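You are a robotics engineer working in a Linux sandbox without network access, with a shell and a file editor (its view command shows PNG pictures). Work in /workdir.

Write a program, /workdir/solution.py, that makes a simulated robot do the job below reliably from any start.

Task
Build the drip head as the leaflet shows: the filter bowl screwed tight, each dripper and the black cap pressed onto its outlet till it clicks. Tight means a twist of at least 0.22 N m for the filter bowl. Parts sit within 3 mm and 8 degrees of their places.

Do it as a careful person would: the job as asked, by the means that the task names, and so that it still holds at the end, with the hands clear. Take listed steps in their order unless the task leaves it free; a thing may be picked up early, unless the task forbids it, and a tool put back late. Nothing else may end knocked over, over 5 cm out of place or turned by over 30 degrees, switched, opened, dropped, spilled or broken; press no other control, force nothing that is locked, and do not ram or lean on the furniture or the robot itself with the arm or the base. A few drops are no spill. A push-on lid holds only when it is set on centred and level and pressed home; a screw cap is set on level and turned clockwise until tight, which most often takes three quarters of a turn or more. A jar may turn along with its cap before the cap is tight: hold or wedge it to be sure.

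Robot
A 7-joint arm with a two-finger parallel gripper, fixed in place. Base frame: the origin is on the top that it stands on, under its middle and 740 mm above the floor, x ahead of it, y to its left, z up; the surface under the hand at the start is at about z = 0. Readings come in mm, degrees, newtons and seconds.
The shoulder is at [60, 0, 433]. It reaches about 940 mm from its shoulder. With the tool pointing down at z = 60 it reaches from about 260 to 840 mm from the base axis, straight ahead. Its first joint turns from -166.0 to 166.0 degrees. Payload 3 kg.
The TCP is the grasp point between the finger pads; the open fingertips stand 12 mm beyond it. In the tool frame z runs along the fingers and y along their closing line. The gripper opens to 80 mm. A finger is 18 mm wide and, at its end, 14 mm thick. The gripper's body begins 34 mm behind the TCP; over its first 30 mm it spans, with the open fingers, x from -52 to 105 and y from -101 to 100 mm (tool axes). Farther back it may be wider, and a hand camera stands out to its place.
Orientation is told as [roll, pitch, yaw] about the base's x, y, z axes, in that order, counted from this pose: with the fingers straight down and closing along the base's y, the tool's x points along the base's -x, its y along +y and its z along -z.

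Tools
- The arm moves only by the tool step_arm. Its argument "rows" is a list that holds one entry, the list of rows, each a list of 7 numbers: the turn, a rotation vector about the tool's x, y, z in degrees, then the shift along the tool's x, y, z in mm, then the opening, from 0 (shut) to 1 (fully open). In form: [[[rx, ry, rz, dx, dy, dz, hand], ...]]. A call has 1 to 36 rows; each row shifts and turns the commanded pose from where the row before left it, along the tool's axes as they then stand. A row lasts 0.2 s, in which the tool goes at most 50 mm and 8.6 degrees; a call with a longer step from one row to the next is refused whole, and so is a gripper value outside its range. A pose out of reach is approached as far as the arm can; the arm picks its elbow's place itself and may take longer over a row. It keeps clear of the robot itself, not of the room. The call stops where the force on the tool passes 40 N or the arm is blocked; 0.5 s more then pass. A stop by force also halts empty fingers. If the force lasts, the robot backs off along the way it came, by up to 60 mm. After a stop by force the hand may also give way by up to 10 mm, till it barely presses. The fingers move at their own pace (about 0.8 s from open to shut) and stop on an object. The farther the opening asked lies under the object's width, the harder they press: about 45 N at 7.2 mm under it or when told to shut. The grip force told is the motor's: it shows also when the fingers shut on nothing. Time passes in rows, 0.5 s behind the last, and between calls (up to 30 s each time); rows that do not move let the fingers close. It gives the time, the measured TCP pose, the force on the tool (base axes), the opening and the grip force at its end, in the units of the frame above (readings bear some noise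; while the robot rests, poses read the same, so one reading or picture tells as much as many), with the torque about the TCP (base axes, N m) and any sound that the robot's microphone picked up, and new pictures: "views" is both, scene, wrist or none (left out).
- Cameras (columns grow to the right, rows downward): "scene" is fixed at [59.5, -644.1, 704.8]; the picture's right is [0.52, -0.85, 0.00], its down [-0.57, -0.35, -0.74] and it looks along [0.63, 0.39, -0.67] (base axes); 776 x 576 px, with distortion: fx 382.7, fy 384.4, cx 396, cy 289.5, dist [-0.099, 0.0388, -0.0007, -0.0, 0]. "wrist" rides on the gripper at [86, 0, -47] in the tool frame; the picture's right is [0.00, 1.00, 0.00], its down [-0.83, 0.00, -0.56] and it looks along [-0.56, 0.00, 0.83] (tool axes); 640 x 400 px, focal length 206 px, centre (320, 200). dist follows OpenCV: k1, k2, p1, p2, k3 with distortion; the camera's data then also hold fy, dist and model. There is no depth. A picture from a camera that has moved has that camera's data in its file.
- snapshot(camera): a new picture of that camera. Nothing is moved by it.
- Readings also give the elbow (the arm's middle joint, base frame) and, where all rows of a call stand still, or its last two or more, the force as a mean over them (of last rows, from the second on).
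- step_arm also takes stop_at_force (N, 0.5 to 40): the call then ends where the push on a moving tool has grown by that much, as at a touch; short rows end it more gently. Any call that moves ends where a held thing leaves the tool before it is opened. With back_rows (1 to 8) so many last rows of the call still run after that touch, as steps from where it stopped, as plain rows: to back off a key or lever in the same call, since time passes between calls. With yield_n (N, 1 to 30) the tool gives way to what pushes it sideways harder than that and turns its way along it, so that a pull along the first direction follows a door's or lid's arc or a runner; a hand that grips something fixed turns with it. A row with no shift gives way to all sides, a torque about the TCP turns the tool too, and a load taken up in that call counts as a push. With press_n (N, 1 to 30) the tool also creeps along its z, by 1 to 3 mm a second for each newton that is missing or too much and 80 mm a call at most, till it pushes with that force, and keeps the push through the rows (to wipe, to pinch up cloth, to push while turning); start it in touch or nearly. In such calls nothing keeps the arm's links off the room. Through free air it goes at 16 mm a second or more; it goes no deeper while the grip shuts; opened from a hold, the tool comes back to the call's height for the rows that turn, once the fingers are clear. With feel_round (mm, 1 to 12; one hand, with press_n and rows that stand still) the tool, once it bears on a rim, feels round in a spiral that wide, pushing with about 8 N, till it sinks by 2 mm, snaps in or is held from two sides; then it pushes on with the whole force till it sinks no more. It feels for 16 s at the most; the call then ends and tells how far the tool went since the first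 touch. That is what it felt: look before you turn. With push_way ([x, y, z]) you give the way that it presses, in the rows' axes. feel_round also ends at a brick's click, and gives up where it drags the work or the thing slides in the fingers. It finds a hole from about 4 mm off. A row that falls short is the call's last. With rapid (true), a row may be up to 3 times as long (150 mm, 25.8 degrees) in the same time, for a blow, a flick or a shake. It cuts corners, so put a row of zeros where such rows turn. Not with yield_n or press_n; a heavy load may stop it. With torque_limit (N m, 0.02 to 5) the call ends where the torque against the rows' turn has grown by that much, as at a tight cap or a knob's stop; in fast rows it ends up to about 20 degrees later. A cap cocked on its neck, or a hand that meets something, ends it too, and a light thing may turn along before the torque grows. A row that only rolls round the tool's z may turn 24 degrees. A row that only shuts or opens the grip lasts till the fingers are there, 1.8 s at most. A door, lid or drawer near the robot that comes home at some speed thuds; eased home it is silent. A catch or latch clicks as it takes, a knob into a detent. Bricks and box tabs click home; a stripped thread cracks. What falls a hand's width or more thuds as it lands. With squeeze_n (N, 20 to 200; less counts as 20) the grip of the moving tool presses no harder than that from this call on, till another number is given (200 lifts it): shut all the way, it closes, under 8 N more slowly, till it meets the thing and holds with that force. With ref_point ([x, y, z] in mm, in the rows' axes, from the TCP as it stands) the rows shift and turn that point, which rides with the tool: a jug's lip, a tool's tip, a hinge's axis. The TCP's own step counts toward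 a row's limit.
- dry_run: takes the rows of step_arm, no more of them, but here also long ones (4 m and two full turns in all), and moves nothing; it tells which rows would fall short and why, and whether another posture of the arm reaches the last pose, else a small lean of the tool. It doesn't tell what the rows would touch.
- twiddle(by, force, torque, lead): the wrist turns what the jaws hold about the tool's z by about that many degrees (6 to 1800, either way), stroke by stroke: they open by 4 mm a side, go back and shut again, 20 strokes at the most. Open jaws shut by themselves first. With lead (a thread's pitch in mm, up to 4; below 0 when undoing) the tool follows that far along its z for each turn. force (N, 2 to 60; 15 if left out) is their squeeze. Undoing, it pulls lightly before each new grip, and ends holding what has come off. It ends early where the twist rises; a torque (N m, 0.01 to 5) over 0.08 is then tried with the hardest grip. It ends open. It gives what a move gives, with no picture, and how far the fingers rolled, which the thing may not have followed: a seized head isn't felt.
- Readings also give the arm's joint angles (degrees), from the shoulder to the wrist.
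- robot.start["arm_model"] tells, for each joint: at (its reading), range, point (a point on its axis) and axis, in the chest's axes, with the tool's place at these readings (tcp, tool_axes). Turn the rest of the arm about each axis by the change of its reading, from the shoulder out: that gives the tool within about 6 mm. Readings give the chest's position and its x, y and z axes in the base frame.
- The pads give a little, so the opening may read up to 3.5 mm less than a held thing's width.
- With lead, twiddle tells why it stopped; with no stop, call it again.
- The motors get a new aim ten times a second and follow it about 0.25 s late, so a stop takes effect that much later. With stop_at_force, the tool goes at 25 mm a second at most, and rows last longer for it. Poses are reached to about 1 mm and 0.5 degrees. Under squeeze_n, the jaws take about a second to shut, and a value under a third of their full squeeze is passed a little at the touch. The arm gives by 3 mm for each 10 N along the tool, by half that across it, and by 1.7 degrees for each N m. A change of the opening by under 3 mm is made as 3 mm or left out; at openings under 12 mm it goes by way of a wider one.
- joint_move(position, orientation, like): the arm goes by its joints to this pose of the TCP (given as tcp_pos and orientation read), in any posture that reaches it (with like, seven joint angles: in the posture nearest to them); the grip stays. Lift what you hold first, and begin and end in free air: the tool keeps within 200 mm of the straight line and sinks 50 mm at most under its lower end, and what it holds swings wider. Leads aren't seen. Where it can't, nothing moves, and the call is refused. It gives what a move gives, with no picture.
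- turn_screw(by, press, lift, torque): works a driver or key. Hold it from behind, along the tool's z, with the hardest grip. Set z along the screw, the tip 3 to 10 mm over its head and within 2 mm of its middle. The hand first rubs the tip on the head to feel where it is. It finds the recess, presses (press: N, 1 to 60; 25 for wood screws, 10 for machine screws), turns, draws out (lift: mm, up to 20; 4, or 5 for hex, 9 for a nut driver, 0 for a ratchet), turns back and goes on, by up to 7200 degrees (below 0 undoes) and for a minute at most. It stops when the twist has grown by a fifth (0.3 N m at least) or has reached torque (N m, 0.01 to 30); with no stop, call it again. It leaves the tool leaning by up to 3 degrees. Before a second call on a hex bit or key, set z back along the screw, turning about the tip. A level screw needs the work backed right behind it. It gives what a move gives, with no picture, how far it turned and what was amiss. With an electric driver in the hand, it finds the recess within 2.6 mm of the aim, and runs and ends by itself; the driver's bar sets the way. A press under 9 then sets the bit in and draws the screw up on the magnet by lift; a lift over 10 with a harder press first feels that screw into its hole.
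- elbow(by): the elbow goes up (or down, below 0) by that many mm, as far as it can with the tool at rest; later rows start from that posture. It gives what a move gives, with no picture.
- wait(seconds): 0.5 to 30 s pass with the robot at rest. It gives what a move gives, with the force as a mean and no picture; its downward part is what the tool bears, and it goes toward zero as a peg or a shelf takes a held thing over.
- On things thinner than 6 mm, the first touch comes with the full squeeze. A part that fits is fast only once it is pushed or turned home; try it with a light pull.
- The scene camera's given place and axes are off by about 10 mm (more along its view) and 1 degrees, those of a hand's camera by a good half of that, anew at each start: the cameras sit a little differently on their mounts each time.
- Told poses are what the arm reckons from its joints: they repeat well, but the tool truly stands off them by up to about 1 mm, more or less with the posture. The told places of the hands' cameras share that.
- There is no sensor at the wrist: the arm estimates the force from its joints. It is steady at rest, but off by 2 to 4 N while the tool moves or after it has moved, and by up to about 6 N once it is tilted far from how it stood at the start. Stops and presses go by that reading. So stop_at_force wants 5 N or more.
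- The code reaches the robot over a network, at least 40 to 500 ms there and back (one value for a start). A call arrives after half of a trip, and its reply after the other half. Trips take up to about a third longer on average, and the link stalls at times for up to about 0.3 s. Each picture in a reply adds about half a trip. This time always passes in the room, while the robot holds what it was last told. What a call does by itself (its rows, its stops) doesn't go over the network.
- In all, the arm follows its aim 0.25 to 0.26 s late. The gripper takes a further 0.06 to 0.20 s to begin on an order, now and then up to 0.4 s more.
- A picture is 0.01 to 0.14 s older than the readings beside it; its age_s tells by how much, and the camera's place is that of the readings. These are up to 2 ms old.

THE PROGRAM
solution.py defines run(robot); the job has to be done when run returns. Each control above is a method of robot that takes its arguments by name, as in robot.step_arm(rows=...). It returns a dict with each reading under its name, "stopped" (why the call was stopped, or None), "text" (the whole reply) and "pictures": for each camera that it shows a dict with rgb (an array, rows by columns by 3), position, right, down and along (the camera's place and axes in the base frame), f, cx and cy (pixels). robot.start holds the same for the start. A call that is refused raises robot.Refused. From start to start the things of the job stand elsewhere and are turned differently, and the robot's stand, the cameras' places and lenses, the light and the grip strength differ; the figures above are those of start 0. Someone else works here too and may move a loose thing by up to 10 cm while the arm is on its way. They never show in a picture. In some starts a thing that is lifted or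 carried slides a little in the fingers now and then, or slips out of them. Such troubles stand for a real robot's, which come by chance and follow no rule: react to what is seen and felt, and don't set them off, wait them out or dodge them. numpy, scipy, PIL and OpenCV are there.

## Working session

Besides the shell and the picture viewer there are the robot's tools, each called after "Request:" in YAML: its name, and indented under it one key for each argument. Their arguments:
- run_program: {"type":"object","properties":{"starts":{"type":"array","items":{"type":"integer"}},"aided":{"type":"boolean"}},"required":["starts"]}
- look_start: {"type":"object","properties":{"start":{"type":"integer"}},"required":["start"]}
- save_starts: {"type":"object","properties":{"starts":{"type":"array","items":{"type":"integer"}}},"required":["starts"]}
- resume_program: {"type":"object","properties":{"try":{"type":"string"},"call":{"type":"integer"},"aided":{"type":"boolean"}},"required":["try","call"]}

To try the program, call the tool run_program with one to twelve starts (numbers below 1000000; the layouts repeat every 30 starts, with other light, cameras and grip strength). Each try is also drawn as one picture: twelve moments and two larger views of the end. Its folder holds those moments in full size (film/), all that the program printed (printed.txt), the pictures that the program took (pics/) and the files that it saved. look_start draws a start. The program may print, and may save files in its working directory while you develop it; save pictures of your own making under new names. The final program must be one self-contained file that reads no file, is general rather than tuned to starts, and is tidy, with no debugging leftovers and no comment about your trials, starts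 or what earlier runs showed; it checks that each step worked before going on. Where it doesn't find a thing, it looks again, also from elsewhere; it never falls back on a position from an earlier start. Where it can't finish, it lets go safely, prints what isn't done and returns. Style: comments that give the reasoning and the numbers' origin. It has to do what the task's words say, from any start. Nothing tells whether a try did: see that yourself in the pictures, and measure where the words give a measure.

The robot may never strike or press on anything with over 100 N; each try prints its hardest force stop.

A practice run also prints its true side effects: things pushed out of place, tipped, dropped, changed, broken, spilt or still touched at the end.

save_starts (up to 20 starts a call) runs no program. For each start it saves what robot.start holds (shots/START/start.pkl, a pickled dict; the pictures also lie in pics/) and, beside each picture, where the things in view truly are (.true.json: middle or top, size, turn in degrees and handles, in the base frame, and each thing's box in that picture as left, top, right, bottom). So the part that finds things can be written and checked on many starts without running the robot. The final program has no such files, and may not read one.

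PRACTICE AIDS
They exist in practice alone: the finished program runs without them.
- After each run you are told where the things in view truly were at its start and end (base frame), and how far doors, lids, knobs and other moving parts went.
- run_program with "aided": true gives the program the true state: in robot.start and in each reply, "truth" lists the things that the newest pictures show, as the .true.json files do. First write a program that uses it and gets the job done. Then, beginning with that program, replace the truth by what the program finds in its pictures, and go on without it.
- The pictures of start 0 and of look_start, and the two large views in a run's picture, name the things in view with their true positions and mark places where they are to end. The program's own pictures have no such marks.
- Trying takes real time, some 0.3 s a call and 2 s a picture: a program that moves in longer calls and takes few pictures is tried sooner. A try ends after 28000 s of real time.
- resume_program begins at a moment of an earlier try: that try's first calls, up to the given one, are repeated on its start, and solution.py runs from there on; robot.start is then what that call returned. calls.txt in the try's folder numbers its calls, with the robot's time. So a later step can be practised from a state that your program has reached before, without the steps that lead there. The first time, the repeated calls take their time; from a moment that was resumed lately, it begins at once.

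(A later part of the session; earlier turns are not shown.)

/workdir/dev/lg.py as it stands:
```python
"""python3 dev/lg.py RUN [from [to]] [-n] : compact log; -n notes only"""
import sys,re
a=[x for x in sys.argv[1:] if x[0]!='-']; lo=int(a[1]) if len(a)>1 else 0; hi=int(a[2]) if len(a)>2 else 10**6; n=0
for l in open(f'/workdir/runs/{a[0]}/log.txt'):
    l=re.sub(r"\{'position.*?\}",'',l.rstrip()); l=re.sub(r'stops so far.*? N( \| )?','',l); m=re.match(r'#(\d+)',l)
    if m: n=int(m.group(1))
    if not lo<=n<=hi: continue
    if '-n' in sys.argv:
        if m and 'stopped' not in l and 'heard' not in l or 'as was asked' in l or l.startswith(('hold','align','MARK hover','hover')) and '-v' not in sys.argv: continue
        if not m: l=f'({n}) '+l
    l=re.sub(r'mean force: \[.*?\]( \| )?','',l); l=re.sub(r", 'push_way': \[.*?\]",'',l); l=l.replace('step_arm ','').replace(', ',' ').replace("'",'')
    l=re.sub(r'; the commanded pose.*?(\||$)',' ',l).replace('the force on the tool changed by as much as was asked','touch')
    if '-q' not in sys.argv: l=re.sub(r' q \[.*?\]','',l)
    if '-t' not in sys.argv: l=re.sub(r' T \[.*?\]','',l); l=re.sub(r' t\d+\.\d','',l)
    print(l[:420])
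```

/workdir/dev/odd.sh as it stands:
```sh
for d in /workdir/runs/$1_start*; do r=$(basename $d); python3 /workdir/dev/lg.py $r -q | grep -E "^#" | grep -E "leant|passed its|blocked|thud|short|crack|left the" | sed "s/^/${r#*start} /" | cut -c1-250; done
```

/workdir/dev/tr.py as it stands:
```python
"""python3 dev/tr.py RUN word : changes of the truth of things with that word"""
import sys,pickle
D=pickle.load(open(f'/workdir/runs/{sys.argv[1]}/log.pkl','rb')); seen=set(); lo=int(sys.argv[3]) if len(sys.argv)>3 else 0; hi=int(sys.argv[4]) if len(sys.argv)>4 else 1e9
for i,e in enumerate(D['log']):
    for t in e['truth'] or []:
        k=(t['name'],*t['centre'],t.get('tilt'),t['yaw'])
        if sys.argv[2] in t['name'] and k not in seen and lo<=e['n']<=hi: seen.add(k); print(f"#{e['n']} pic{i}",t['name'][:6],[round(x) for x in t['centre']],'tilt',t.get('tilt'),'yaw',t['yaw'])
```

Request:
run_program:
  starts: [42,43,44,45,47,48,50,51,52,53,54,58]
  aided: true

```text
start 42: the program ran to its end; ended at 485 s after 330 calls; force stops 0; side effects: none; picture: runs/047_start42/film.png
truly, at the start (base frame, mm): filter screen middle [620.0, 33.0, 31.0], turned 140.0 degrees; rubber gasket middle [748.0, -118.0, 12.0], turned 78.0 degrees; filter bowl middle [717.0, -24.0, 27.0], turned 73.0 degrees; blue dripper middle [671.0, 124.0, 10.0], turned 94.0 degrees; red dripper middle [640.0, -129.0, 10.0], turned 174.0 degrees; blanking cap middle [676.0, 172.0, 10.0], turned 32.0 degrees; yellow dripper middle [720.0, 66.0, 10.0], turned -9.0 degrees; red dripper middle [747.0, 387.0, 10.0], turned 15.0 degrees; green dripper middle [575.0, -120.0, 10.0], turned -130.0 degrees; leaflet middle [356.0, 58.0, 133.0], turned 84.0 degrees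; leaflet middle [399.0, 678.0, 133.0], turned 87.0 degrees; long axle sleeve middle [709.0, 439.0, 19.0], turned 87.0 degrees; ignition lead boot middle [162.0, 206.0, 7.0], turned 87.0 degrees; short collar middle [713.0, 504.0, 6.0], turned 87.0 degrees
truly, at the end (base frame, mm): filter screen middle [565.0, 32.0, 67.0], turned 141.0 degrees; rubber gasket middle [566.0, 32.0, 38.0], turned 91.0 degrees; filter bowl middle [714.0, 23.0, 35.0], turned 10.0 degrees; blue dripper middle [671.0, 124.0, 10.0], turned 94.0 degrees; red dripper middle [640.0, -129.0, 10.0], turned 174.0 degrees; blanking cap middle [676.0, 172.0, 10.0], turned 32.0 degrees; yellow dripper middle [703.0, -73.0, 10.0], turned 63.0 degrees; red dripper middle [747.0, 387.0, 10.0], turned 15.0 degrees; green dripper middle [575.0, -120.0, 10.0], turned -130.0 degrees; leaflet middle [356.0, 58.0, 133.0], turned 84.0 degrees; long axle sleeve middle [709.0, 439.0, 19.0], turned 87.0 degrees
DROP gasket -35 -48 94
T: a move ended early: the held thing left the tool
DROP bowl -4 -7 167
T: the bowl part lay loose on its place
DROP bowl 51 -25 177
DROP bowl 0 -30 171
T: the bowl part is not in the grip
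FAIL the bowl part is not in the grip
calls 330 clock 484.8 cpu 45

start 43: the program ran to its end; ended at 600 s after 376 calls; force stops 8, the hardest at 515 N; side effects: none; picture: runs/047_start43/film.png
truly, at the start (base frame, mm): filter screen middle [597.0, 418.0, 31.0], turned -85.0 degrees; rubber gasket middle [592.0, 514.0, 12.0], turned 137.0 degrees; filter bowl middle [508.0, 447.0, 27.0], turned 42.0 degrees; blue dripper middle [396.0, 585.0, 10.0], turned -76.0 degrees; red dripper middle [436.0, 673.0, 10.0], turned -117.0 degrees; blanking cap middle [170.0, 562.0, 10.0], turned 79.0 degrees; yellow dripper middle [322.0, 634.0, 10.0], turned 56.0 degrees; red dripper middle [282.0, 780.0, 10.0], turned -176.0 degrees; green dripper middle [553.0, 593.0, 10.0], turned 120.0 degrees; leaflet middle [129.0, 384.0, 133.0], turned 128.0 degrees
truly, at the end (base frame, mm): rubber gasket middle [356.0, 475.0, 38.0], turned -78.0 degrees; filter bowl middle [356.0, 475.0, 75.0], turned 115.0 degrees; red dripper middle [436.0, 673.0, 10.0], turned -117.0 degrees; blanking cap middle [170.0, 562.0, 10.0], turned 79.0 degrees; yellow dripper middle [322.0, 634.0, 10.0], turned 56.0 degrees; red dripper middle [282.0, 780.0, 10.0], turned -176.0 degrees; leaflet middle [129.0, 384.0, 133.0], turned 128.0 degrees; long axle sleeve middle [136.0, 847.0, 19.0], turned 137.0 degrees; nylon sheave middle [177.0, 911.0, 8.0], turned 137.0 degrees; ignition lead boot middle [7.0, 236.0, 7.0], turned 137.0 degrees
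DROP gasket -36 -48 94
T: the gasket part slipped out
DROP bowl -47 -25 186
DROP bowl -46 -24 186
DROP blue 67 -5 156
T: the blue part did not click
FAIL the blue part could not be set down
calls 376 clock 600.3 cpu 31

start 44: the program ran to its end; ended at 1817 s after 1072 calls; force stops 0; side effects: none; picture: runs/047_start44/film.png
truly, at the start (base frame, mm): filter screen middle [719.0, -21.0, 31.0], turned -67.0 degrees; rubber gasket middle [777.0, -93.0, 12.0], turned 91.0 degrees; filter bowl middle [652.0, 273.0, 27.0], turned -124.0 degrees; blue dripper middle [575.0, 419.0, 10.0], turned -133.0 degrees; red dripper middle [827.0, 18.0, 10.0], turned 150.0 degrees; blanking cap middle [633.0, 177.0, 10.0], turned 1.0 degrees; yellow dripper middle [640.0, 58.0, 10.0], turned 63.0 degrees; red dripper middle [660.0, 108.0, 10.0], turned 129.0 degrees; green dripper middle [678.0, -161.0, 10.0], turned 61.0 degrees; leaflet middle [366.0, 116.0, 133.0], turned 80.0 degrees
truly, at the end (base frame, mm): filter screen middle [710.0, -36.0, 31.0], turned -72.0 degrees; rubber gasket middle [624.0, 26.0, 22.0], turned 82.0 degrees; filter bowl middle [652.0, 273.0, 27.0], turned -124.0 degrees; blue dripper middle [575.0, 419.0, 10.0], turned -133.0 degrees; red dripper middle [827.0, 18.0, 10.0], turned 150.0 degrees; blanking cap middle [633.0, 177.0, 10.0], turned 1.0 degrees; yellow dripper middle [756.0, 129.0, 10.0], turned -169.0 degrees; red dripper middle [679.0, 212.0, 10.0], turned -140.0 degrees; green dripper middle [678.0, -161.0, 10.0], turned 61.0 degrees; leaflet middle [366.0, 116.0, 133.0], turned 80.0 degrees
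DROP gasket -35 -47 95
T: no way to take the gasket part upright
FAIL no way to take the gasket part upright
calls 1072 clock 1817.2 cpu 353

start 45: the program ran to its end; ended at 813 s after 512 calls; force stops 6, the hardest at 60 N; side effects: none; picture: runs/047_start45/film.png
truly, at the start (base frame, mm): filter screen middle [718.0, 295.0, 31.0], turned 79.0 degrees; rubber gasket middle [735.0, 10.0, 12.0], turned 93.0 degrees; filter bowl middle [639.0, -33.0, 27.0], turned -179.0 degrees; blue dripper middle [732.0, 425.0, 10.0], turned 10.0 degrees; red dripper middle [683.0, 389.0, 10.0], turned 14.0 degrees; blanking cap middle [759.0, 221.0, 10.0], turned 153.0 degrees; yellow dripper middle [674.0, 257.0, 10.0], turned -98.0 degrees; red dripper middle [617.0, 227.0, 10.0], turned 7.0 degrees; green dripper middle [599.0, 463.0, 10.0], turned 34.0 degrees; leaflet middle [395.0, 169.0, 133.0], turned 93.0 degrees
truly, at the end (base frame, mm): rubber gasket middle [538.0, 144.0, 38.0], turned 95.0 degrees; filter bowl middle [537.0, 144.0, 75.0], turned -116.0 degrees; blue dripper middle [533.0, 219.0, 51.0], turned -57.0 degrees; red dripper middle [683.0, 389.0, 10.0], turned 14.0 degrees; blanking cap middle [528.0, 295.0, 46.0], turned 154.0 degrees; yellow dripper middle [801.0, 148.0, 10.0], turned -119.0 degrees; red dripper middle [531.0, 257.0, 51.0], turned 81.0 degrees; green dripper middle [599.0, 463.0, 10.0], turned 34.0 degrees; leaflet middle [395.0, 169.0, 133.0], turned 93.0 degrees; long axle sleeve middle [633.0, 565.0, 19.0], turned 93.0 degrees; nylon sheave middle [707.0, 585.0, 8.0], turned 93.0 degrees; short collar middle [630.0, 630.0, 6.0], turned 93.0 degrees; short collar middle [626.0, 685.0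, 6.0], turned 93.0 degrees; nylon sheave middle [702.0, 674.0, 8.0], turned 93.0 degrees
DROP screen 36 -48 110
T: the red part has moved
DROP red 74 -42 95
T: a move ended early: the held thing left the tool
DROP yellow 184 -6 151
T: the yellow part did not click
FAIL the yellow part could not be set down
calls 512 clock 813.2 cpu 37

start 47: the program ran to its end; ended at 581 s after 381 calls; force stops 0; side effects: dr bowl on the floor; picture: runs/047_start47/film.png
truly, at the start (base frame, mm): filter screen middle [691.0, 220.0, 31.0], turned 92.0 degrees; rubber gasket middle [760.0, -64.0, 12.0], turned 93.0 degrees; filter bowl middle [693.0, 47.0, 27.0], turned -44.0 degrees; blue dripper middle [656.0, 329.0, 10.0], turned -159.0 degrees; red dripper middle [600.0, -84.0, 10.0], turned 7.0 degrees; blanking cap middle [634.0, 257.0, 10.0], turned 167.0 degrees; yellow dripper middle [599.0, -13.0, 10.0], turned -4.0 degrees; red dripper middle [625.0, 131.0, 10.0], turned -178.0 degrees; green dripper middle [763.0, 289.0, 10.0], turned 24.0 degrees; leaflet middle [400.0, 75.0, 133.0], turned 94.0 degrees
truly, at the end (base frame, mm): filter screen middle [563.0, 72.0, 67.0], turned 94.0 degrees; rubber gasket middle [565.0, 72.0, 38.0], turned 95.0 degrees; blue dripper middle [656.0, 329.0, 10.0], turned -159.0 degrees; red dripper middle [600.0, -84.0, 10.0], turned 7.0 degrees; blanking cap middle [634.0, 257.0, 10.0], turned 167.0 degrees; yellow dripper middle [599.0, -13.0, 10.0], turned -4.0 degrees; red dripper middle [648.0, 218.0, 10.0], turned 66.0 degrees; green dripper middle [763.0, 289.0, 10.0], turned 24.0 degrees; long axle sleeve middle [664.0, 492.0, 19.0], turned 93.0 degrees; nylon sheave middle [738.0,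 510.0, 8.0], turned 93.0 degrees; short collar middle [661.0, 557.0, 6.0], turned 93.0 degrees; nylon sheave middle [734.0, 600.0, 8.0], turned 93.0 degrees; short collar middle [658.0, 612.0, 6.0], turned 93.0 degrees; cap nut middle [734.0, 695.0, 11.0], turned 93.0 degrees; cap nut middle [673.0, 722.0, 11.0], turned 93.0 degrees; divider disc middle [713.0, 815.0, 12.0], turned 93.0 degrees
DROP screen 47 -45 106
DROP bowl 1 -31 186
T: the bowl part was not found
FAIL the bowl part was not found
calls 381 clock 581.0 cpu 59

start 48: the program ran to its end; ended at 3556 s after 2536 calls; force stops 0; side effects: dr bowl on the floor; dr outlet1 on the floor; picture: runs/047_start48/film.png
truly, at the start (base frame, mm): filter screen middle [541.0, -75.0, 31.0], turned -130.0 degrees; rubber gasket middle [735.0, -72.0, 12.0], turned 89.0 degrees; filter bowl middle [681.0, 38.0, 27.0], turned -52.0 degrees; blue dripper middle [676.0, 168.0, 10.0], turned 70.0 degrees; red dripper middle [656.0, -101.0, 10.0], turned -56.0 degrees; blanking cap middle [694.0, 360.0, 10.0], turned 59.0 degrees; yellow dripper middle [586.0, 355.0, 10.0], turned 30.0 degrees; red dripper middle [754.0, 252.0, 10.0], turned -112.0 degrees; green dripper middle [751.0, 369.0, 10.0], turned -113.0 degrees; leaflet middle [340.0, 256.0, 133.0], turned 84.0 degrees; leaflet middle [319.0, 703.0, 133.0], turned 92.0 degrees; long axle sleeve middle [649.0, 491.0, 19.0], turned 92.0 degrees
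truly, at the end (base frame, mm): filter screen middle [618.0, -65.0, 31.0], turned 145.0 degrees; rubber gasket middle [594.0, 49.0, 6.0], turned 55.0 degrees; filter bowl middle [686.0, -12.0, -705.0], turned -3.0 degrees; blue dripper middle [676.0, 168.0, 10.0], turned 70.0 degrees; blanking cap middle [694.0, 360.0, 10.0], turned 59.0 degrees; yellow dripper middle [586.0, 355.0, 10.0], turned 30.0 degrees; red dripper middle [754.0, 252.0, 10.0], turned -112.0 degrees; green dripper middle [751.0, 369.0, 10.0], turned -113.0 degrees; leaflet middle [340.0, 256.0, 133.0], turned 84.0 degrees
DROP gasket -38 -48 94
DROP gasket -30 -31 84
T: the bowl part has moved
T: no way to take the gasket part upright
T: the gasket part is not in the grip
FAIL no way to take the gasket part upright
calls 2536 clock 3556.2 cpu 611

start 50: the program ran to its end; ended at 732 s after 398 calls; force stops 0; side effects: dr bowl on the floor; picture: runs/047_start50/film.png
truly, at the start (base frame, mm): filter screen middle [340.0, 442.0, 31.0], turned -99.0 degrees; rubber gasket middle [494.0, 468.0, 12.0], turned 131.0 degrees; filter bowl middle [329.0, 560.0, 27.0], turned 87.0 degrees; blue dripper middle [171.0, 608.0, 10.0], turned -167.0 degrees; red dripper middle [456.0, 396.0, 10.0], turned 65.0 degrees; blanking cap middle [396.0, 657.0, 10.0], turned -152.0 degrees; yellow dripper middle [-19.0, 730.0, 10.0], turned -120.0 degrees; red dripper middle [61.0, 714.0, 10.0], turned 157.0 degrees; green dripper middle [182.0, 700.0, 10.0], turned 7.0 degrees; leaflet middle [99.0, 355.0, 133.0], turned 144.0 degrees
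truly, at the end (base frame, mm): filter screen middle [262.0, 437.0, 67.0], turned -108.0 degrees; rubber gasket middle [262.0, 438.0, 38.0], turned 132.0 degrees; filter bowl middle [1107.0, 540.0, -713.0], turned -13.0 degrees; blue dripper middle [171.0, 608.0, 10.0], turned -167.0 degrees; red dripper middle [456.0, 396.0, 10.0], turned 65.0 degrees; blanking cap middle [396.0, 657.0, 10.0], turned -152.0 degrees; yellow dripper middle [-19.0, 730.0, 10.0], turned -120.0 degrees; red dripper middle [61.0, 714.0, 10.0], turned 157.0 degrees; green dripper middle [182.0, 700.0, 10.0], turned 7.0 degrees; long axle sleeve middle [59.0, 819.0, 19.0], turned 134.0 degrees; nylon sheave middle [103.0, 882.0, 8.0], turned 134.0 degrees; short collar middle [14.0, 866.0, 6.0], turned 134.0 degrees; short collar middle [-24.0, 905.0, 6.0], turned 134.0 degrees; nylon sheave middle [40.0, 947.0, 8.0], turned 134.0 degrees; cap nut middle [-22.0, 1018.0, 11.0], turned 134.0 degrees; cap nut middle [-86.0, 998.0, 11.0], turned 134.0 degrees
DROP gasket -71 -94 94
DROP gasket 1 0 76
DROP bowl 12 -33 186
DROP bowl 8 -35 185
T: the bowl part was not found
FAIL the bowl part was not found
calls 398 clock 732.1 cpu 61

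start 51: the program ran to its end; ended at 541 s after 357 calls; force stops 0; side effects: dr bowl on the floor; dr outlet3 on the floor; picture: runs/047_start51/film.png
truly, at the start (base frame, mm): filter screen middle [559.0, -141.0, 31.0], turned -163.0 degrees; rubber gasket middle [741.0, -104.0, 12.0], turned 89.0 degrees; filter bowl middle [556.0, -49.0, 27.0], turned 174.0 degrees; blue dripper middle [669.0, -61.0, 10.0], turned 86.0 degrees; red dripper middle [640.0, 396.0, 10.0], turned 179.0 degrees; blanking cap middle [607.0, 36.0, 10.0], turned 23.0 degrees; yellow dripper middle [710.0, 136.0, 10.0], turned -62.0 degrees; red dripper middle [798.0, 92.0, 10.0], turned 16.0 degrees; green dripper middle [739.0, 36.0, 10.0], turned 116.0 degrees; leaflet middle [331.0, 81.0, 133.0], turned 81.0 degrees
truly, at the end (base frame, mm): filter screen middle [554.0, 43.0, 67.0], turned -175.0 degrees; rubber gasket middle [555.0, 44.0, 38.0], turned 87.0 degrees; blue dripper middle [669.0, -61.0, 10.0], turned 86.0 degrees; red dripper middle [640.0, 396.0, 10.0], turned 179.0 degrees; blanking cap middle [607.0, 36.0, 10.0], turned 23.0 degrees; red dripper middle [798.0, 92.0, 10.0], turned 16.0 degrees; green dripper middle [739.0, 36.0, 10.0], turned 116.0 degrees; long axle sleeve middle [680.0, 457.0, 19.0], turned 89.0 degrees; nylon sheave middle [755.0, 470.0, 8.0], turned 89.0 degrees; short collar middle [681.0, 522.0, 6.0], turned 89.0 degrees; nylon sheave middle [757.0, 560.0, 8.0], turned 89.0 degrees; short collar middle [682.0, 577.0, 6.0], turned 89.0 degrees; cap nut middle [763.0, 655.0, 11.0], turned 89.0 degrees; cap nut middle [704.0, 686.0, 11.0], turned 89.0 degrees; divider disc middle [750.0, 776.0, 12.0], turned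 89.0 degrees
DROP bowl 30 -20 186
T: the bowl part was not found
FAIL the bowl part was not found
calls 357 clock 541.2 cpu 55

start 52: the program ran to its end; ended at 256 s after 206 calls; force stops 0; side effects: none; picture: runs/047_start52/film.png
truly, at the start (base frame, mm): filter screen middle [678.0, 203.0, 31.0], turned 174.0 degrees; rubber gasket middle [713.0, -18.0, 12.0], turned 90.0 degrees; filter bowl middle [618.0, 40.0, 27.0], turned 57.0 degrees; blue dripper middle [692.0, 98.0, 10.0], turned 48.0 degrees; red dripper middle [553.0, -67.0, 10.0], turned -100.0 degrees; blanking cap middle [616.0, 285.0, 10.0], turned 54.0 degrees; yellow dripper middle [672.0, 455.0, 10.0], turned 8.0 degrees; red dripper middle [693.0, 328.0, 10.0], turned -128.0 degrees; green dripper middle [753.0, 366.0, 10.0], turned -99.0 degrees; leaflet middle [328.0, 157.0, 133.0], turned 75.0 degrees
truly, at the end (base frame, mm): filter screen middle [678.0, 203.0, 31.0], turned 174.0 degrees; rubber gasket middle [562.0, 84.0, 7.0], turned 123.0 degrees; filter bowl middle [655.0, -23.0, 27.0], turned -42.0 degrees; blue dripper middle [724.0, 121.0, 10.0], turned -10.0 degrees; red dripper middle [553.0, -67.0, 10.0], turned -100.0 degrees; blanking cap middle [616.0, 285.0, 10.0], turned 54.0 degrees; yellow dripper middle [672.0, 455.0, 10.0], turned 8.0 degrees; red dripper middle [693.0, 328.0, 10.0], turned -128.0 degrees; green dripper middle [753.0, 366.0, 10.0], turned -99.0 degrees; leaflet middle [328.0, 157.0, 133.0], turned 75.0 degrees; long axle sleeve middle [642.0, 542.0, 19.0], turned 90.0 degrees
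DROP gasket -36 -47 94
T: the gasket part is not in the grip
T: no way to take the gasket part upright
FAIL no way to take the gasket part upright
calls 206 clock 255.8 cpu 78

start 53: the program ran to its end; ended at 1027 s after 587 calls; force stops 0; side effects: dr gasket is still touched; picture: runs/047_start53/film.png
truly, at the start (base frame, mm): filter screen middle [702.0, -21.0, 31.0], turned -136.0 degrees; rubber gasket middle [775.0, -1.0, 12.0], turned 92.0 degrees; filter bowl middle [772.0, 360.0, 27.0], turned -11.0 degrees; blue dripper middle [735.0, 241.0, 10.0], turned 177.0 degrees; red dripper middle [563.0, -11.0, 10.0], turned 112.0 degrees; blanking cap middle [672.0, 304.0, 10.0], turned 19.0 degrees; yellow dripper middle [671.0, 116.0, 10.0], turned -157.0 degrees; red dripper middle [665.0, 343.0, 10.0], turned 6.0 degrees; green dripper middle [810.0, 132.0, 10.0], turned 16.0 degrees; leaflet middle [347.0, 761.0, 133.0], turned 92.0 degrees; leaflet middle [392.0, 225.0, 133.0], turned 95.0 degrees; long axle sleeve middle [680.0, 555.0, 19.0], turned 92.0 degrees; short collar middle [677.0, 620.0, 6.0], turned 92.0 degrees; ignition lead boot middle [141.0, 697.0, 7.0], turned 92.0 degrees; short collar middle [675.0, 675.0, 6.0], turned 92.0 degrees; ignition lead boot middle [138.0, 757.0, 7.0], turned 92.0 degrees
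truly, at the end (base frame, mm): filter screen middle [702.0, -21.0, 31.0], turned -136.0 degrees; rubber gasket middle [577.0, 282.0, 165.0], turned -3.0 degrees; filter bowl middle [772.0, 360.0, 27.0], turned -11.0 degrees; blue dripper middle [735.0, 241.0, 10.0], turned 177.0 degrees; red dripper middle [563.0, -11.0, 10.0], turned 112.0 degrees; blanking cap middle [672.0, 304.0, 10.0], turned 19.0 degrees; yellow dripper middle [750.0, 118.0, 10.0], turned -160.0 degrees; red dripper middle [665.0, 343.0, 10.0], turned 6.0 degrees; green dripper middle [810.0, 132.0, 10.0], turned 16.0 degrees; leaflet middle [392.0, 225.0, 133.0], turned 95.0 degrees; long axle sleeve middle [680.0, 555.0, 19.0], turned 92.0 degrees
DROP gasket -6 -8 93
T: the gasket part has moved
T: the gasket part was not found
FAIL the gasket part was not found
calls 587 clock 1026.9 cpu 242

start 54: the program ran to its end; ended at 653 s after 366 calls; force stops 6, the hardest at 57 N; side effects: none; picture: runs/047_start54/film.png
truly, at the start (base frame, mm): filter screen middle [640.0, 334.0, 31.0], turned -59.0 degrees; rubber gasket middle [757.0, 43.0, 12.0], turned 97.0 degrees; filter bowl middle [729.0, 119.0, 27.0], turned -42.0 degrees; blue dripper middle [743.0, 369.0, 10.0], turned 113.0 degrees; red dripper middle [675.0, 421.0, 10.0], turned 79.0 degrees; blanking cap middle [648.0, 275.0, 10.0], turned 115.0 degrees; yellow dripper middle [542.0, 516.0, 10.0], turned 20.0 degrees; red dripper middle [594.0, 419.0, 10.0], turned -144.0 degrees; green dripper middle [678.0, 545.0, 10.0], turned 160.0 degrees; leaflet middle [393.0, 260.0, 133.0], turned 101.0 degrees
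truly, at the end (base frame, mm): rubber gasket middle [552.0, 166.0, 38.0], turned 60.0 degrees; filter bowl middle [552.0, 166.0, 75.0], turned 41.0 degrees; blue dripper middle [543.0, 240.0, 51.0], turned 83.0 degrees; red dripper middle [539.0, 278.0, 51.0], turned 70.0 degrees; blanking cap middle [668.0, 201.0, 10.0], turned 14.0 degrees; yellow dripper middle [542.0, 516.0, 10.0], turned 20.0 degrees; red dripper middle [594.0, 419.0, 10.0], turned -144.0 degrees; green dripper middle [678.0, 545.0, 10.0], turned 160.0 degrees; leaflet middle [393.0, 260.0, 133.0], turned 101.0 degrees; long axle sleeve middle [623.0, 592.0, 19.0], turned 97.0 degrees; nylon sheave middle [696.0, 615.0, 8.0], turned 97.0 degrees; short collar middle [616.0, 656.0, 6.0], turned 97.0 degrees; short collar middle [610.0, 711.0, 6.0], turned 97.0 degrees; ignition lead boot middle [124.0, 267.0, 7.0], turned 97.0 degrees
DROP black 151 1 75
T: the black part lay loose on its place
DROP black 145 -9 94
T: the black part did not click
FAIL the black part could not be set down
calls 366 clock 652.4 cpu 25

start 58: the program ran to its end; ended at 284 s after 186 calls; force stops 0; side effects: none; picture: runs/047_start58/film.png
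truly, at the start (base frame, mm): filter screen middle [608.0, -242.0, 31.0], turned 168.0 degrees; rubber gasket middle [730.0, -203.0, 12.0], turned 85.0 degrees; filter bowl middle [674.0, 113.0, 27.0], turned 124.0 degrees; blue dripper middle [664.0, 4.0, 10.0], turned -102.0 degrees; red dripper middle [628.0, -66.0, 10.0], turned 120.0 degrees; blanking cap middle [613.0, -135.0, 10.0], turned -51.0 degrees; yellow dripper middle [796.0, 295.0, 10.0], turned 122.0 degrees; red dripper middle [798.0, -66.0, 10.0], turned 154.0 degrees; green dripper middle [764.0, 91.0, 10.0], turned 59.0 degrees; leaflet middle [402.0, 607.0, 133.0], turned 85.0 degrees; leaflet middle [391.0, 30.0, 133.0], turned 96.0 degrees; long axle sleeve middle [706.0, 361.0, 19.0], turned 85.0 degrees; short collar middle [711.0, 425.0, 6.0], turned 85.0 degrees; short collar middle [716.0, 480.0, 6.0], turned 85.0 degrees
truly, at the end (base frame, mm): filter screen middle [608.0, -242.0, 31.0], turned 168.0 degrees; rubber gasket middle [623.0, -67.0, 2.0], turned 68.0 degrees; filter bowl middle [674.0, 113.0, 27.0], turned 124.0 degrees; blue dripper middle [664.0, 4.0, 10.0], turned -102.0 degrees; red dripper middle [629.0, -69.0, 10.0], turned 24.0 degrees; blanking cap middle [613.0, -135.0, 10.0], turned -51.0 degrees; yellow dripper middle [796.0, 295.0, 10.0], turned 122.0 degrees; red dripper middle [798.0, -66.0, 10.0], turned 154.0 degrees; green dripper middle [764.0, 91.0, 10.0], turned 59.0 degrees; leaflet middle [391.0, 30.0, 133.0], turned 96.0 degrees
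DROP gasket -15 -21 88
T: the hand met something over the gasket part
FAIL the hand met something over the gasket part
calls 186 clock 283.5 cpu 42
```

```bash
cd /workdir && python3 dev/lg.py 047_start43 345 380 | cut -c1-200; python3 dev/tr.py 047_start43 blue 300; python3 dev/lg.py 047_start45 494 512 | cut -c1-200 | tail -14
```

```text
#345 1 {squeeze_n: 45.0} [485.8 489.2 16.6] [0.1 20.1 165.0] F [-0.8 1.2 -1.5] gap 19.2 27.4 
#346 2  [485.6 489.1 36.9] [0.1 20.1 165.0] F [-0.2 0.3 -1.6] gap 19.2 28.0 
#347 joint_move   [486.1 488.2 96.9] [0.4 20.2 165.2] F [0.4 2.1 -0.2] gap 19.2 27.7 
#348 joint_move   [486.1 488.1 156.0] [0.2 19.9 165.2] F [0.3 0.3 -0.3] gap 19.2 28.2 
#349 joint_move   [423.4 500.8 155.9] [0.5 19.8 165.4] F [0.7 -1.3 -0.4] gap 19.2 28.0 
#350 joint_move   [362.6 513.5 156.2] [0.5 20.0 165.9] F [0.8 -0.4 -2.8] gap 19.2 28.5 
#351 joint_move   [310.6 524.7 155.6] [-0.1 20.2 166.5] F [0.4 2.5 -1.6] gap 19.2 28.5 
DROP blue [ 67.  -5. 156.]
#352 1  [310.9 524.7 155.6] [-0.1 20.3 166.5] F [0.5 1.3 -1.2] gap 42.4 0.0 heard: thud | 
#353 2  [310.9 524.7 155.6] [-0.1 20.3 166.5] F [0.5 1.3 -1.2] gap 0.0 22.3 
TROUBLE a move ended early: dropped
#354 3  [310.8 524.3 196.3] [-0.1 20.2 166.5] F [-0.8 0.6 -1.0] gap 0.0 21.6 
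#355 1  [310.9 524.4 196.2] [-0.1 20.3 166.5] F [-0.7 0.6 -1.0] gap 20.0 0.1 
#356 1  [310.9 524.4 196.2] [-0.1 20.3 166.5] F [-0.9 0.6 -1.1] gap 40.0 0.0 
#357 joint_move   [301.3 525.6 97.5] [-0.1 20.3 166.5] F [-0.9 0.2 -1.6] gap 40.0 0.0 
#358 11 {stop_at_force: 10.0} [301.8 527.0 53.8] [-0.1 20.3 166.5] F [0.1 0.5 -1.5] gap 40.0 0.2 
#359 1 {squeeze_n: 20.0} [302.4 526.2 53.6] [-0.1 19.9 166.6] F [-1.1 0.9 -1.2] gap 7.9 16.7 
#360 10 {stop_at_force: 10.0} [302.4 526.2 53.6] [0.0 19.9 166.7] F [-1.0 1.3 -1.3] gap 7.9 17.1 stopped in row 3: touch 
#361 1  [302.4 526.2 53.6] [0.0 19.9 166.7] F [-1.2 0.9 -1.3] gap 39.9 0.1 
#362 2  [302.4 526.2 53.6] [0.0 19.9 166.7] F [-1.1 0.8 -1.3] gap 39.9 0.0 
#363 1 {squeeze_n: 45.0} [302.4 526.2 53.5] [0.0 19.9 166.8] F [-1.1 0.9 -1.3] gap 7.8 27.9 
#364 16 {stop_at_force: 25.0} [302.4 526.2 53.5] [0.0 20.0 166.7] F [-1.0 1.0 -1.2] gap 7.9 28.1 stopped in row 14: touch 
outlet foot 35.9 0
#365 18 {stop_at_force: 31.0} [302.4 526.2 53.5] [0.0 20.0 166.7] F [-1.3 1.0 -1.2] gap 7.9 28.2 stopped in row 16: touch 
outlet foot 35.9 0
#366 20 {stop_at_force: 37.0} [302.3 526.2 53.5] [0.0 20.0 166.7] F [-1.3 0.9 -0.5] gap 7.9 27.5 stopped in row 19: touch 
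outlet foot 35.9 0
TROUBLE the blue part did not click
#367 3  [302.4 526.2 53.5] [0.0 19.9 166.8] F [-1.4 1.1 -0.3] gap 7.9 28.2 stopped in row 2: the force on the tool passed its limit at 48 N (the readings are from after the stop) 
#368 joint_move   [302.4 526.2 53.5] [0.0 19.9 166.8] F [-1.2 1.8 -0.9] gap 7.9 28.1 stopped: the force on the tool passed its limit at 51 N (the readings are from after the stop) 
#369 3  [302.4 526.2 53.6] [0.0 19.9 166.8] F [-1.5 0.7 -0.8] gap 7.9 28.3 stopped in row 2: the force on the tool passed its limit at 49 N (the readings are from after the stop) 
#370 joint_move   [302.4 526.2 53.6] [0.0 19.9 166.8] F [-1.2 1.1 -1.1] gap 7.9 28.4 stopped: the force on the tool passed its limit at 49 N (the readings are from after the stop) 
#371 3  [302.4 526.2 53.6] [0.0 19.9 166.8] F [-1.0 1.0 -1.0] gap 7.9 28.3 stopped in row 2: the force on the tool passed its limit at 50 N (the readings are from after the stop) 
#372 joint_move   [302.4 526.2 53.8] [0.0 19.9 166.8] F [0.1 1.2 -1.6] gap 7.8 27.6 stopped: the force on the tool passed its limit at 54 N (the readings are from after the stop) 
MARK end call 372
#373 11 {stop_at_force: 7.0} [302.3 526.2 53.8] [0.0 19.9 166.7] F [0.2 0.4 -1.3] gap 7.8 28.0 stopped in row 2: touch 
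#374 1  [302.4 526.2 53.7] [0.0 19.9 166.7] F [0.5 0.4 -1.6] gap 29.8 0.0 
#375 2  [302.4 526.2 53.7] [0.0 19.9 166.7] F [0.5 0.5 -1.6] gap 29.8 0.1 
#376 7  [303.0 526.0 179.6] [0.0 19.9 166.7] F [-1.0 0.7 -1.4] gap 29.8 0.1 
#305 pic46 blue d [396, 585, 10] tilt 90 yaw -76.0
#321 pic48 blue d [429, 549, 10] tilt 90 yaw 81.0
#338 pic50 blue d [486, 489, 15] tilt 0 yaw -70.0
#502 20 {stop_at_force: 37.0} [526.5 332.8 53.4] [0.1 -0.1 153.0] F [-2.8 -1.4 -2.2] gap 7.8 26.1 stopped in row 17: touch 
outlet foot 35.9 0
TROUBLE the yellow part did not click
#503 3  [526.5 332.8 53.5] [0.2 -0.1 153.0] F [-3.1 -1.4 -2.2] gap 7.8 25.9 stopped in row 2: the force on the tool passed its limit at 50 N (the readings are from after the stop) 
#504 joint_move   [526.6 332.9 53.6] [0.6 -1.0 152.4] F [-1.9 0.6 -2.4] gap 7.8 26.0 stopped: the force on the tool passed its limit at 52 N (the readings are from after the stop) 
#505 3  [526.6 332.9 53.6] [0.6 -1.0 152.3] F [-3.1 -0.8 -2.2] gap 7.8 26.0 stopped in row 2: the force on the tool passed its limit at 50 N (the readings are from after the stop) 
#506 joint_move   [526.6 332.9 53.6] [0.7 -1.3 152.0] F [-2.7 -0.2 -1.2] gap 7.8 26.2 stopped: the force on the tool passed its limit at 46 N (the readings are from after the stop) 
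#507 3  [526.6 332.9 53.6] [0.7 -1.3 151.9] F [-2.1 -0.6 -1.8] gap 7.8 26.1 stopped in row 2: the force on the tool passed its limit at 52 N (the readings are from after the stop) 
#508 joint_move   [526.6 332.9 53.8] [0.6 -1.5 151.7] F [-2.8 1.5 -2.3] gap 7.8 25.5 stopped: the force on the tool passed its limit at 60 N (the readings are from after the stop) 
MARK end call 508
#509 11 {stop_at_force: 7.0} [526.6 332.9 53.8] [0.6 -1.5 151.7] F [-2.6 -1.4 -2.2] gap 7.8 25.6 stopped in row 2: touch 
#510 1  [526.6 332.9 53.7] [0.6 -1.5 151.7] F [-2.1 -1.2 -2.3] gap 29.7 0.0 
#511 2  [526.6 332.9 53.8] [0.6 -1.5 151.7] F [-2.1 -1.2 -2.3] gap 29.7 0.1 
#512 7  [525.5 333.7 179.4] [0.6 -1.5 151.7] F [-3.2 -0.8 -3.1] gap 29.7 0.0 
```

```bash
cd /workdir && wc -l src/*.py && bash dev/odd.sh 047 | grep "passed its" | head -30
```

```text
   190 src/a_head.py
   340 src/b_vision.py
   220 src/c_parts.py
   347 src/d_world.py
   374 src/e_plan.py
   102 src/f_arm.py
   524 src/g_job.py
  2097 total
43 #63 1 {squeeze_n: 45.0} [417.5 481.9 19.2] [-0.5 5.7 -150.3] F [-2.0 -8.8 12.6] gap 10.6 2.7 q [53 53 0 110 -8 12 -149] stopped in row 1: the force on the tool passed its limit at 515 N (the readings are from after the stop) 
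43 #90 32 {stop_at_force: 25.0} [356.4 475.5 52.4] [0.1 0.1 -163.3] F [0.1 -0.3 1.2] gap 48.3 0.2 q [58 44 0 118 -1 17 -138] stopped in row 26: the force on the tool passed its limit at 40 N (the readings are from after the stop) 
43 #367 3  [302.4 526.2 53.5] [0.0 19.9 166.8] F [-1.4 1.1 -0.3] gap 7.9 28.2 q [70 46 -3 112 -45 25 -57] stopped in row 2: the force on the tool passed its limit at 48 N (the readings are from after the stop) 
43 #368 joint_move   [302.4 526.2 53.5] [0.0 19.9 166.8] F [-1.2 1.8 -0.9] gap 7.9 28.1 q [70 46 -3 112 -45 25 -57] stopped: the force on the tool passed its limit at 51 N (the readings are from after the stop) 
43 #369 3  [302.4 526.2 53.6] [0.0 19.9 166.8] F [-1.5 0.7 -0.8] gap 7.9 28.3 q [69 46 -3 112 -45 25 -57] stopped in row 2: the force on the tool passed its limit at 49 N (the readings are from after the stop) 
43 #370 joint_move   [302.4 526.2 53.6] [0.0 19.9 166.8] F [-1.2 1.1 -1.1] gap 7.9 28.4 q [69 46 -3 112 -45 25 -57] stopped: the force on the tool passed its limit at 49 N (the readings are from after the stop) 
43 #371 3  [302.4 526.2 53.6] [0.0 19.9 166.8] F [-1.0 1.0 -1.0] gap 7.9 28.3 q [69 46 -3 112 -46 25 -57] stopped in row 2: the force on the tool passed its limit at 50 N (the readings are from after the stop) 
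43 #372 joint_move   [302.4 526.2 53.8] [0.0 19.9 166.8] F [0.1 1.2 -1.6] gap 7.8 27.6 q [69 46 -3 112 -45 25 -57] stopped: the force on the tool passed its limit at 54 N (the readings are from after the stop) 
45 #503 3  [526.5 332.8 53.5] [0.2 -0.1 153.0] F [-3.1 -1.4 -2.2] gap 7.8 25.9 q [61 49 -22 113 41 26 -145] stopped in row 2: the force on the tool passed its limit at 50 N (the readings are from after the stop) 
45 #504 joint_move   [526.6 332.9 53.6] [0.6 -1.0 152.4] F [-1.9 0.6 -2.4] gap 7.8 26.0 q [54 48 -16 114 32 24 -139] stopped: the force on the tool passed its limit at 52 N (the readings are from after the stop) 
45 #505 3  [526.6 332.9 53.6] [0.6 -1.0 152.3] F [-3.1 -0.8 -2.2] gap 7.8 26.0 q [54 48 -16 114 32 24 -139] stopped in row 2: the force on the tool passed its limit at 50 N (the readings are from after the stop) 
45 #506 joint_move   [526.6 332.9 53.6] [0.7 -1.3 152.0] F [-2.7 -0.2 -1.2] gap 7.8 26.2 q [51 47 -13 114 27 24 -136] stopped: the force on the tool passed its limit at 46 N (the readings are from after the stop) 
45 #507 3  [526.6 332.9 53.6] [0.7 -1.3 151.9] F [-2.1 -0.6 -1.8] gap 7.8 26.1 q [50 47 -13 114 27 23 -135] stopped in row 2: the force on the tool passed its limit at 52 N (the readings are from after the stop) 
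45 #508 joint_move   [526.6 332.9 53.8] [0.6 -1.5 151.7] F [-2.8 1.5 -2.3] gap 7.8 25.5 q [45 46 -8 114 19 22 -130] stopped: the force on the tool passed its limit at 60 N (the readings are from after the stop) 
54 #357 3  [533.8 315.1 53.4] [0.0 0.2 51.6] F [-0.7 0.2 1.0] gap 7.7 38.8 q [34 45 0 117 0 19 -18] stopped in row 2: the force on the tool passed its limit at 50 N (the readings are from after the stop) 
54 #358 joint_move   [533.8 315.1 53.4] [0.0 0.2 51.6] F [1.5 1.3 0.4] gap 7.7 39.1 q [34 45 0 117 0 19 -18] stopped: the force on the tool passed its limit at 56 N (the readings are from after the stop) 
54 #359 3  [533.8 315.1 53.4] [0.0 0.2 51.6] F [-0.6 0.2 0.9] gap 7.7 39.1 q [33 45 0 117 0 19 -18] stopped in row 2: the force on the tool passed its limit at 49 N (the readings are from after the stop) 
54 #360 joint_move   [533.8 315.1 53.5] [0.0 0.2 51.5] F [0.4 0.9 0.5] gap 7.7 38.4 q [33 45 0 117 -1 19 -18] stopped: the force on the tool passed its limit at 54 N (the readings are from after the stop) 
54 #361 3  [533.8 315.1 53.5] [0.0 0.2 51.5] F [-0.7 0.0 0.4] gap 7.7 38.7 q [33 45 0 117 -1 19 -17] stopped in row 2: the force on the tool passed its limit at 50 N (the readings are from after the stop) 
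54 #362 joint_move   [533.7 315.1 53.5] [0.0 0.2 51.5] F [1.2 1.2 0.3] gap 7.7 38.7 q [33 45 0 117 -1 19 -17] stopped: the force on the tool passed its limit at 57 N (the readings are from after the stop) 
```

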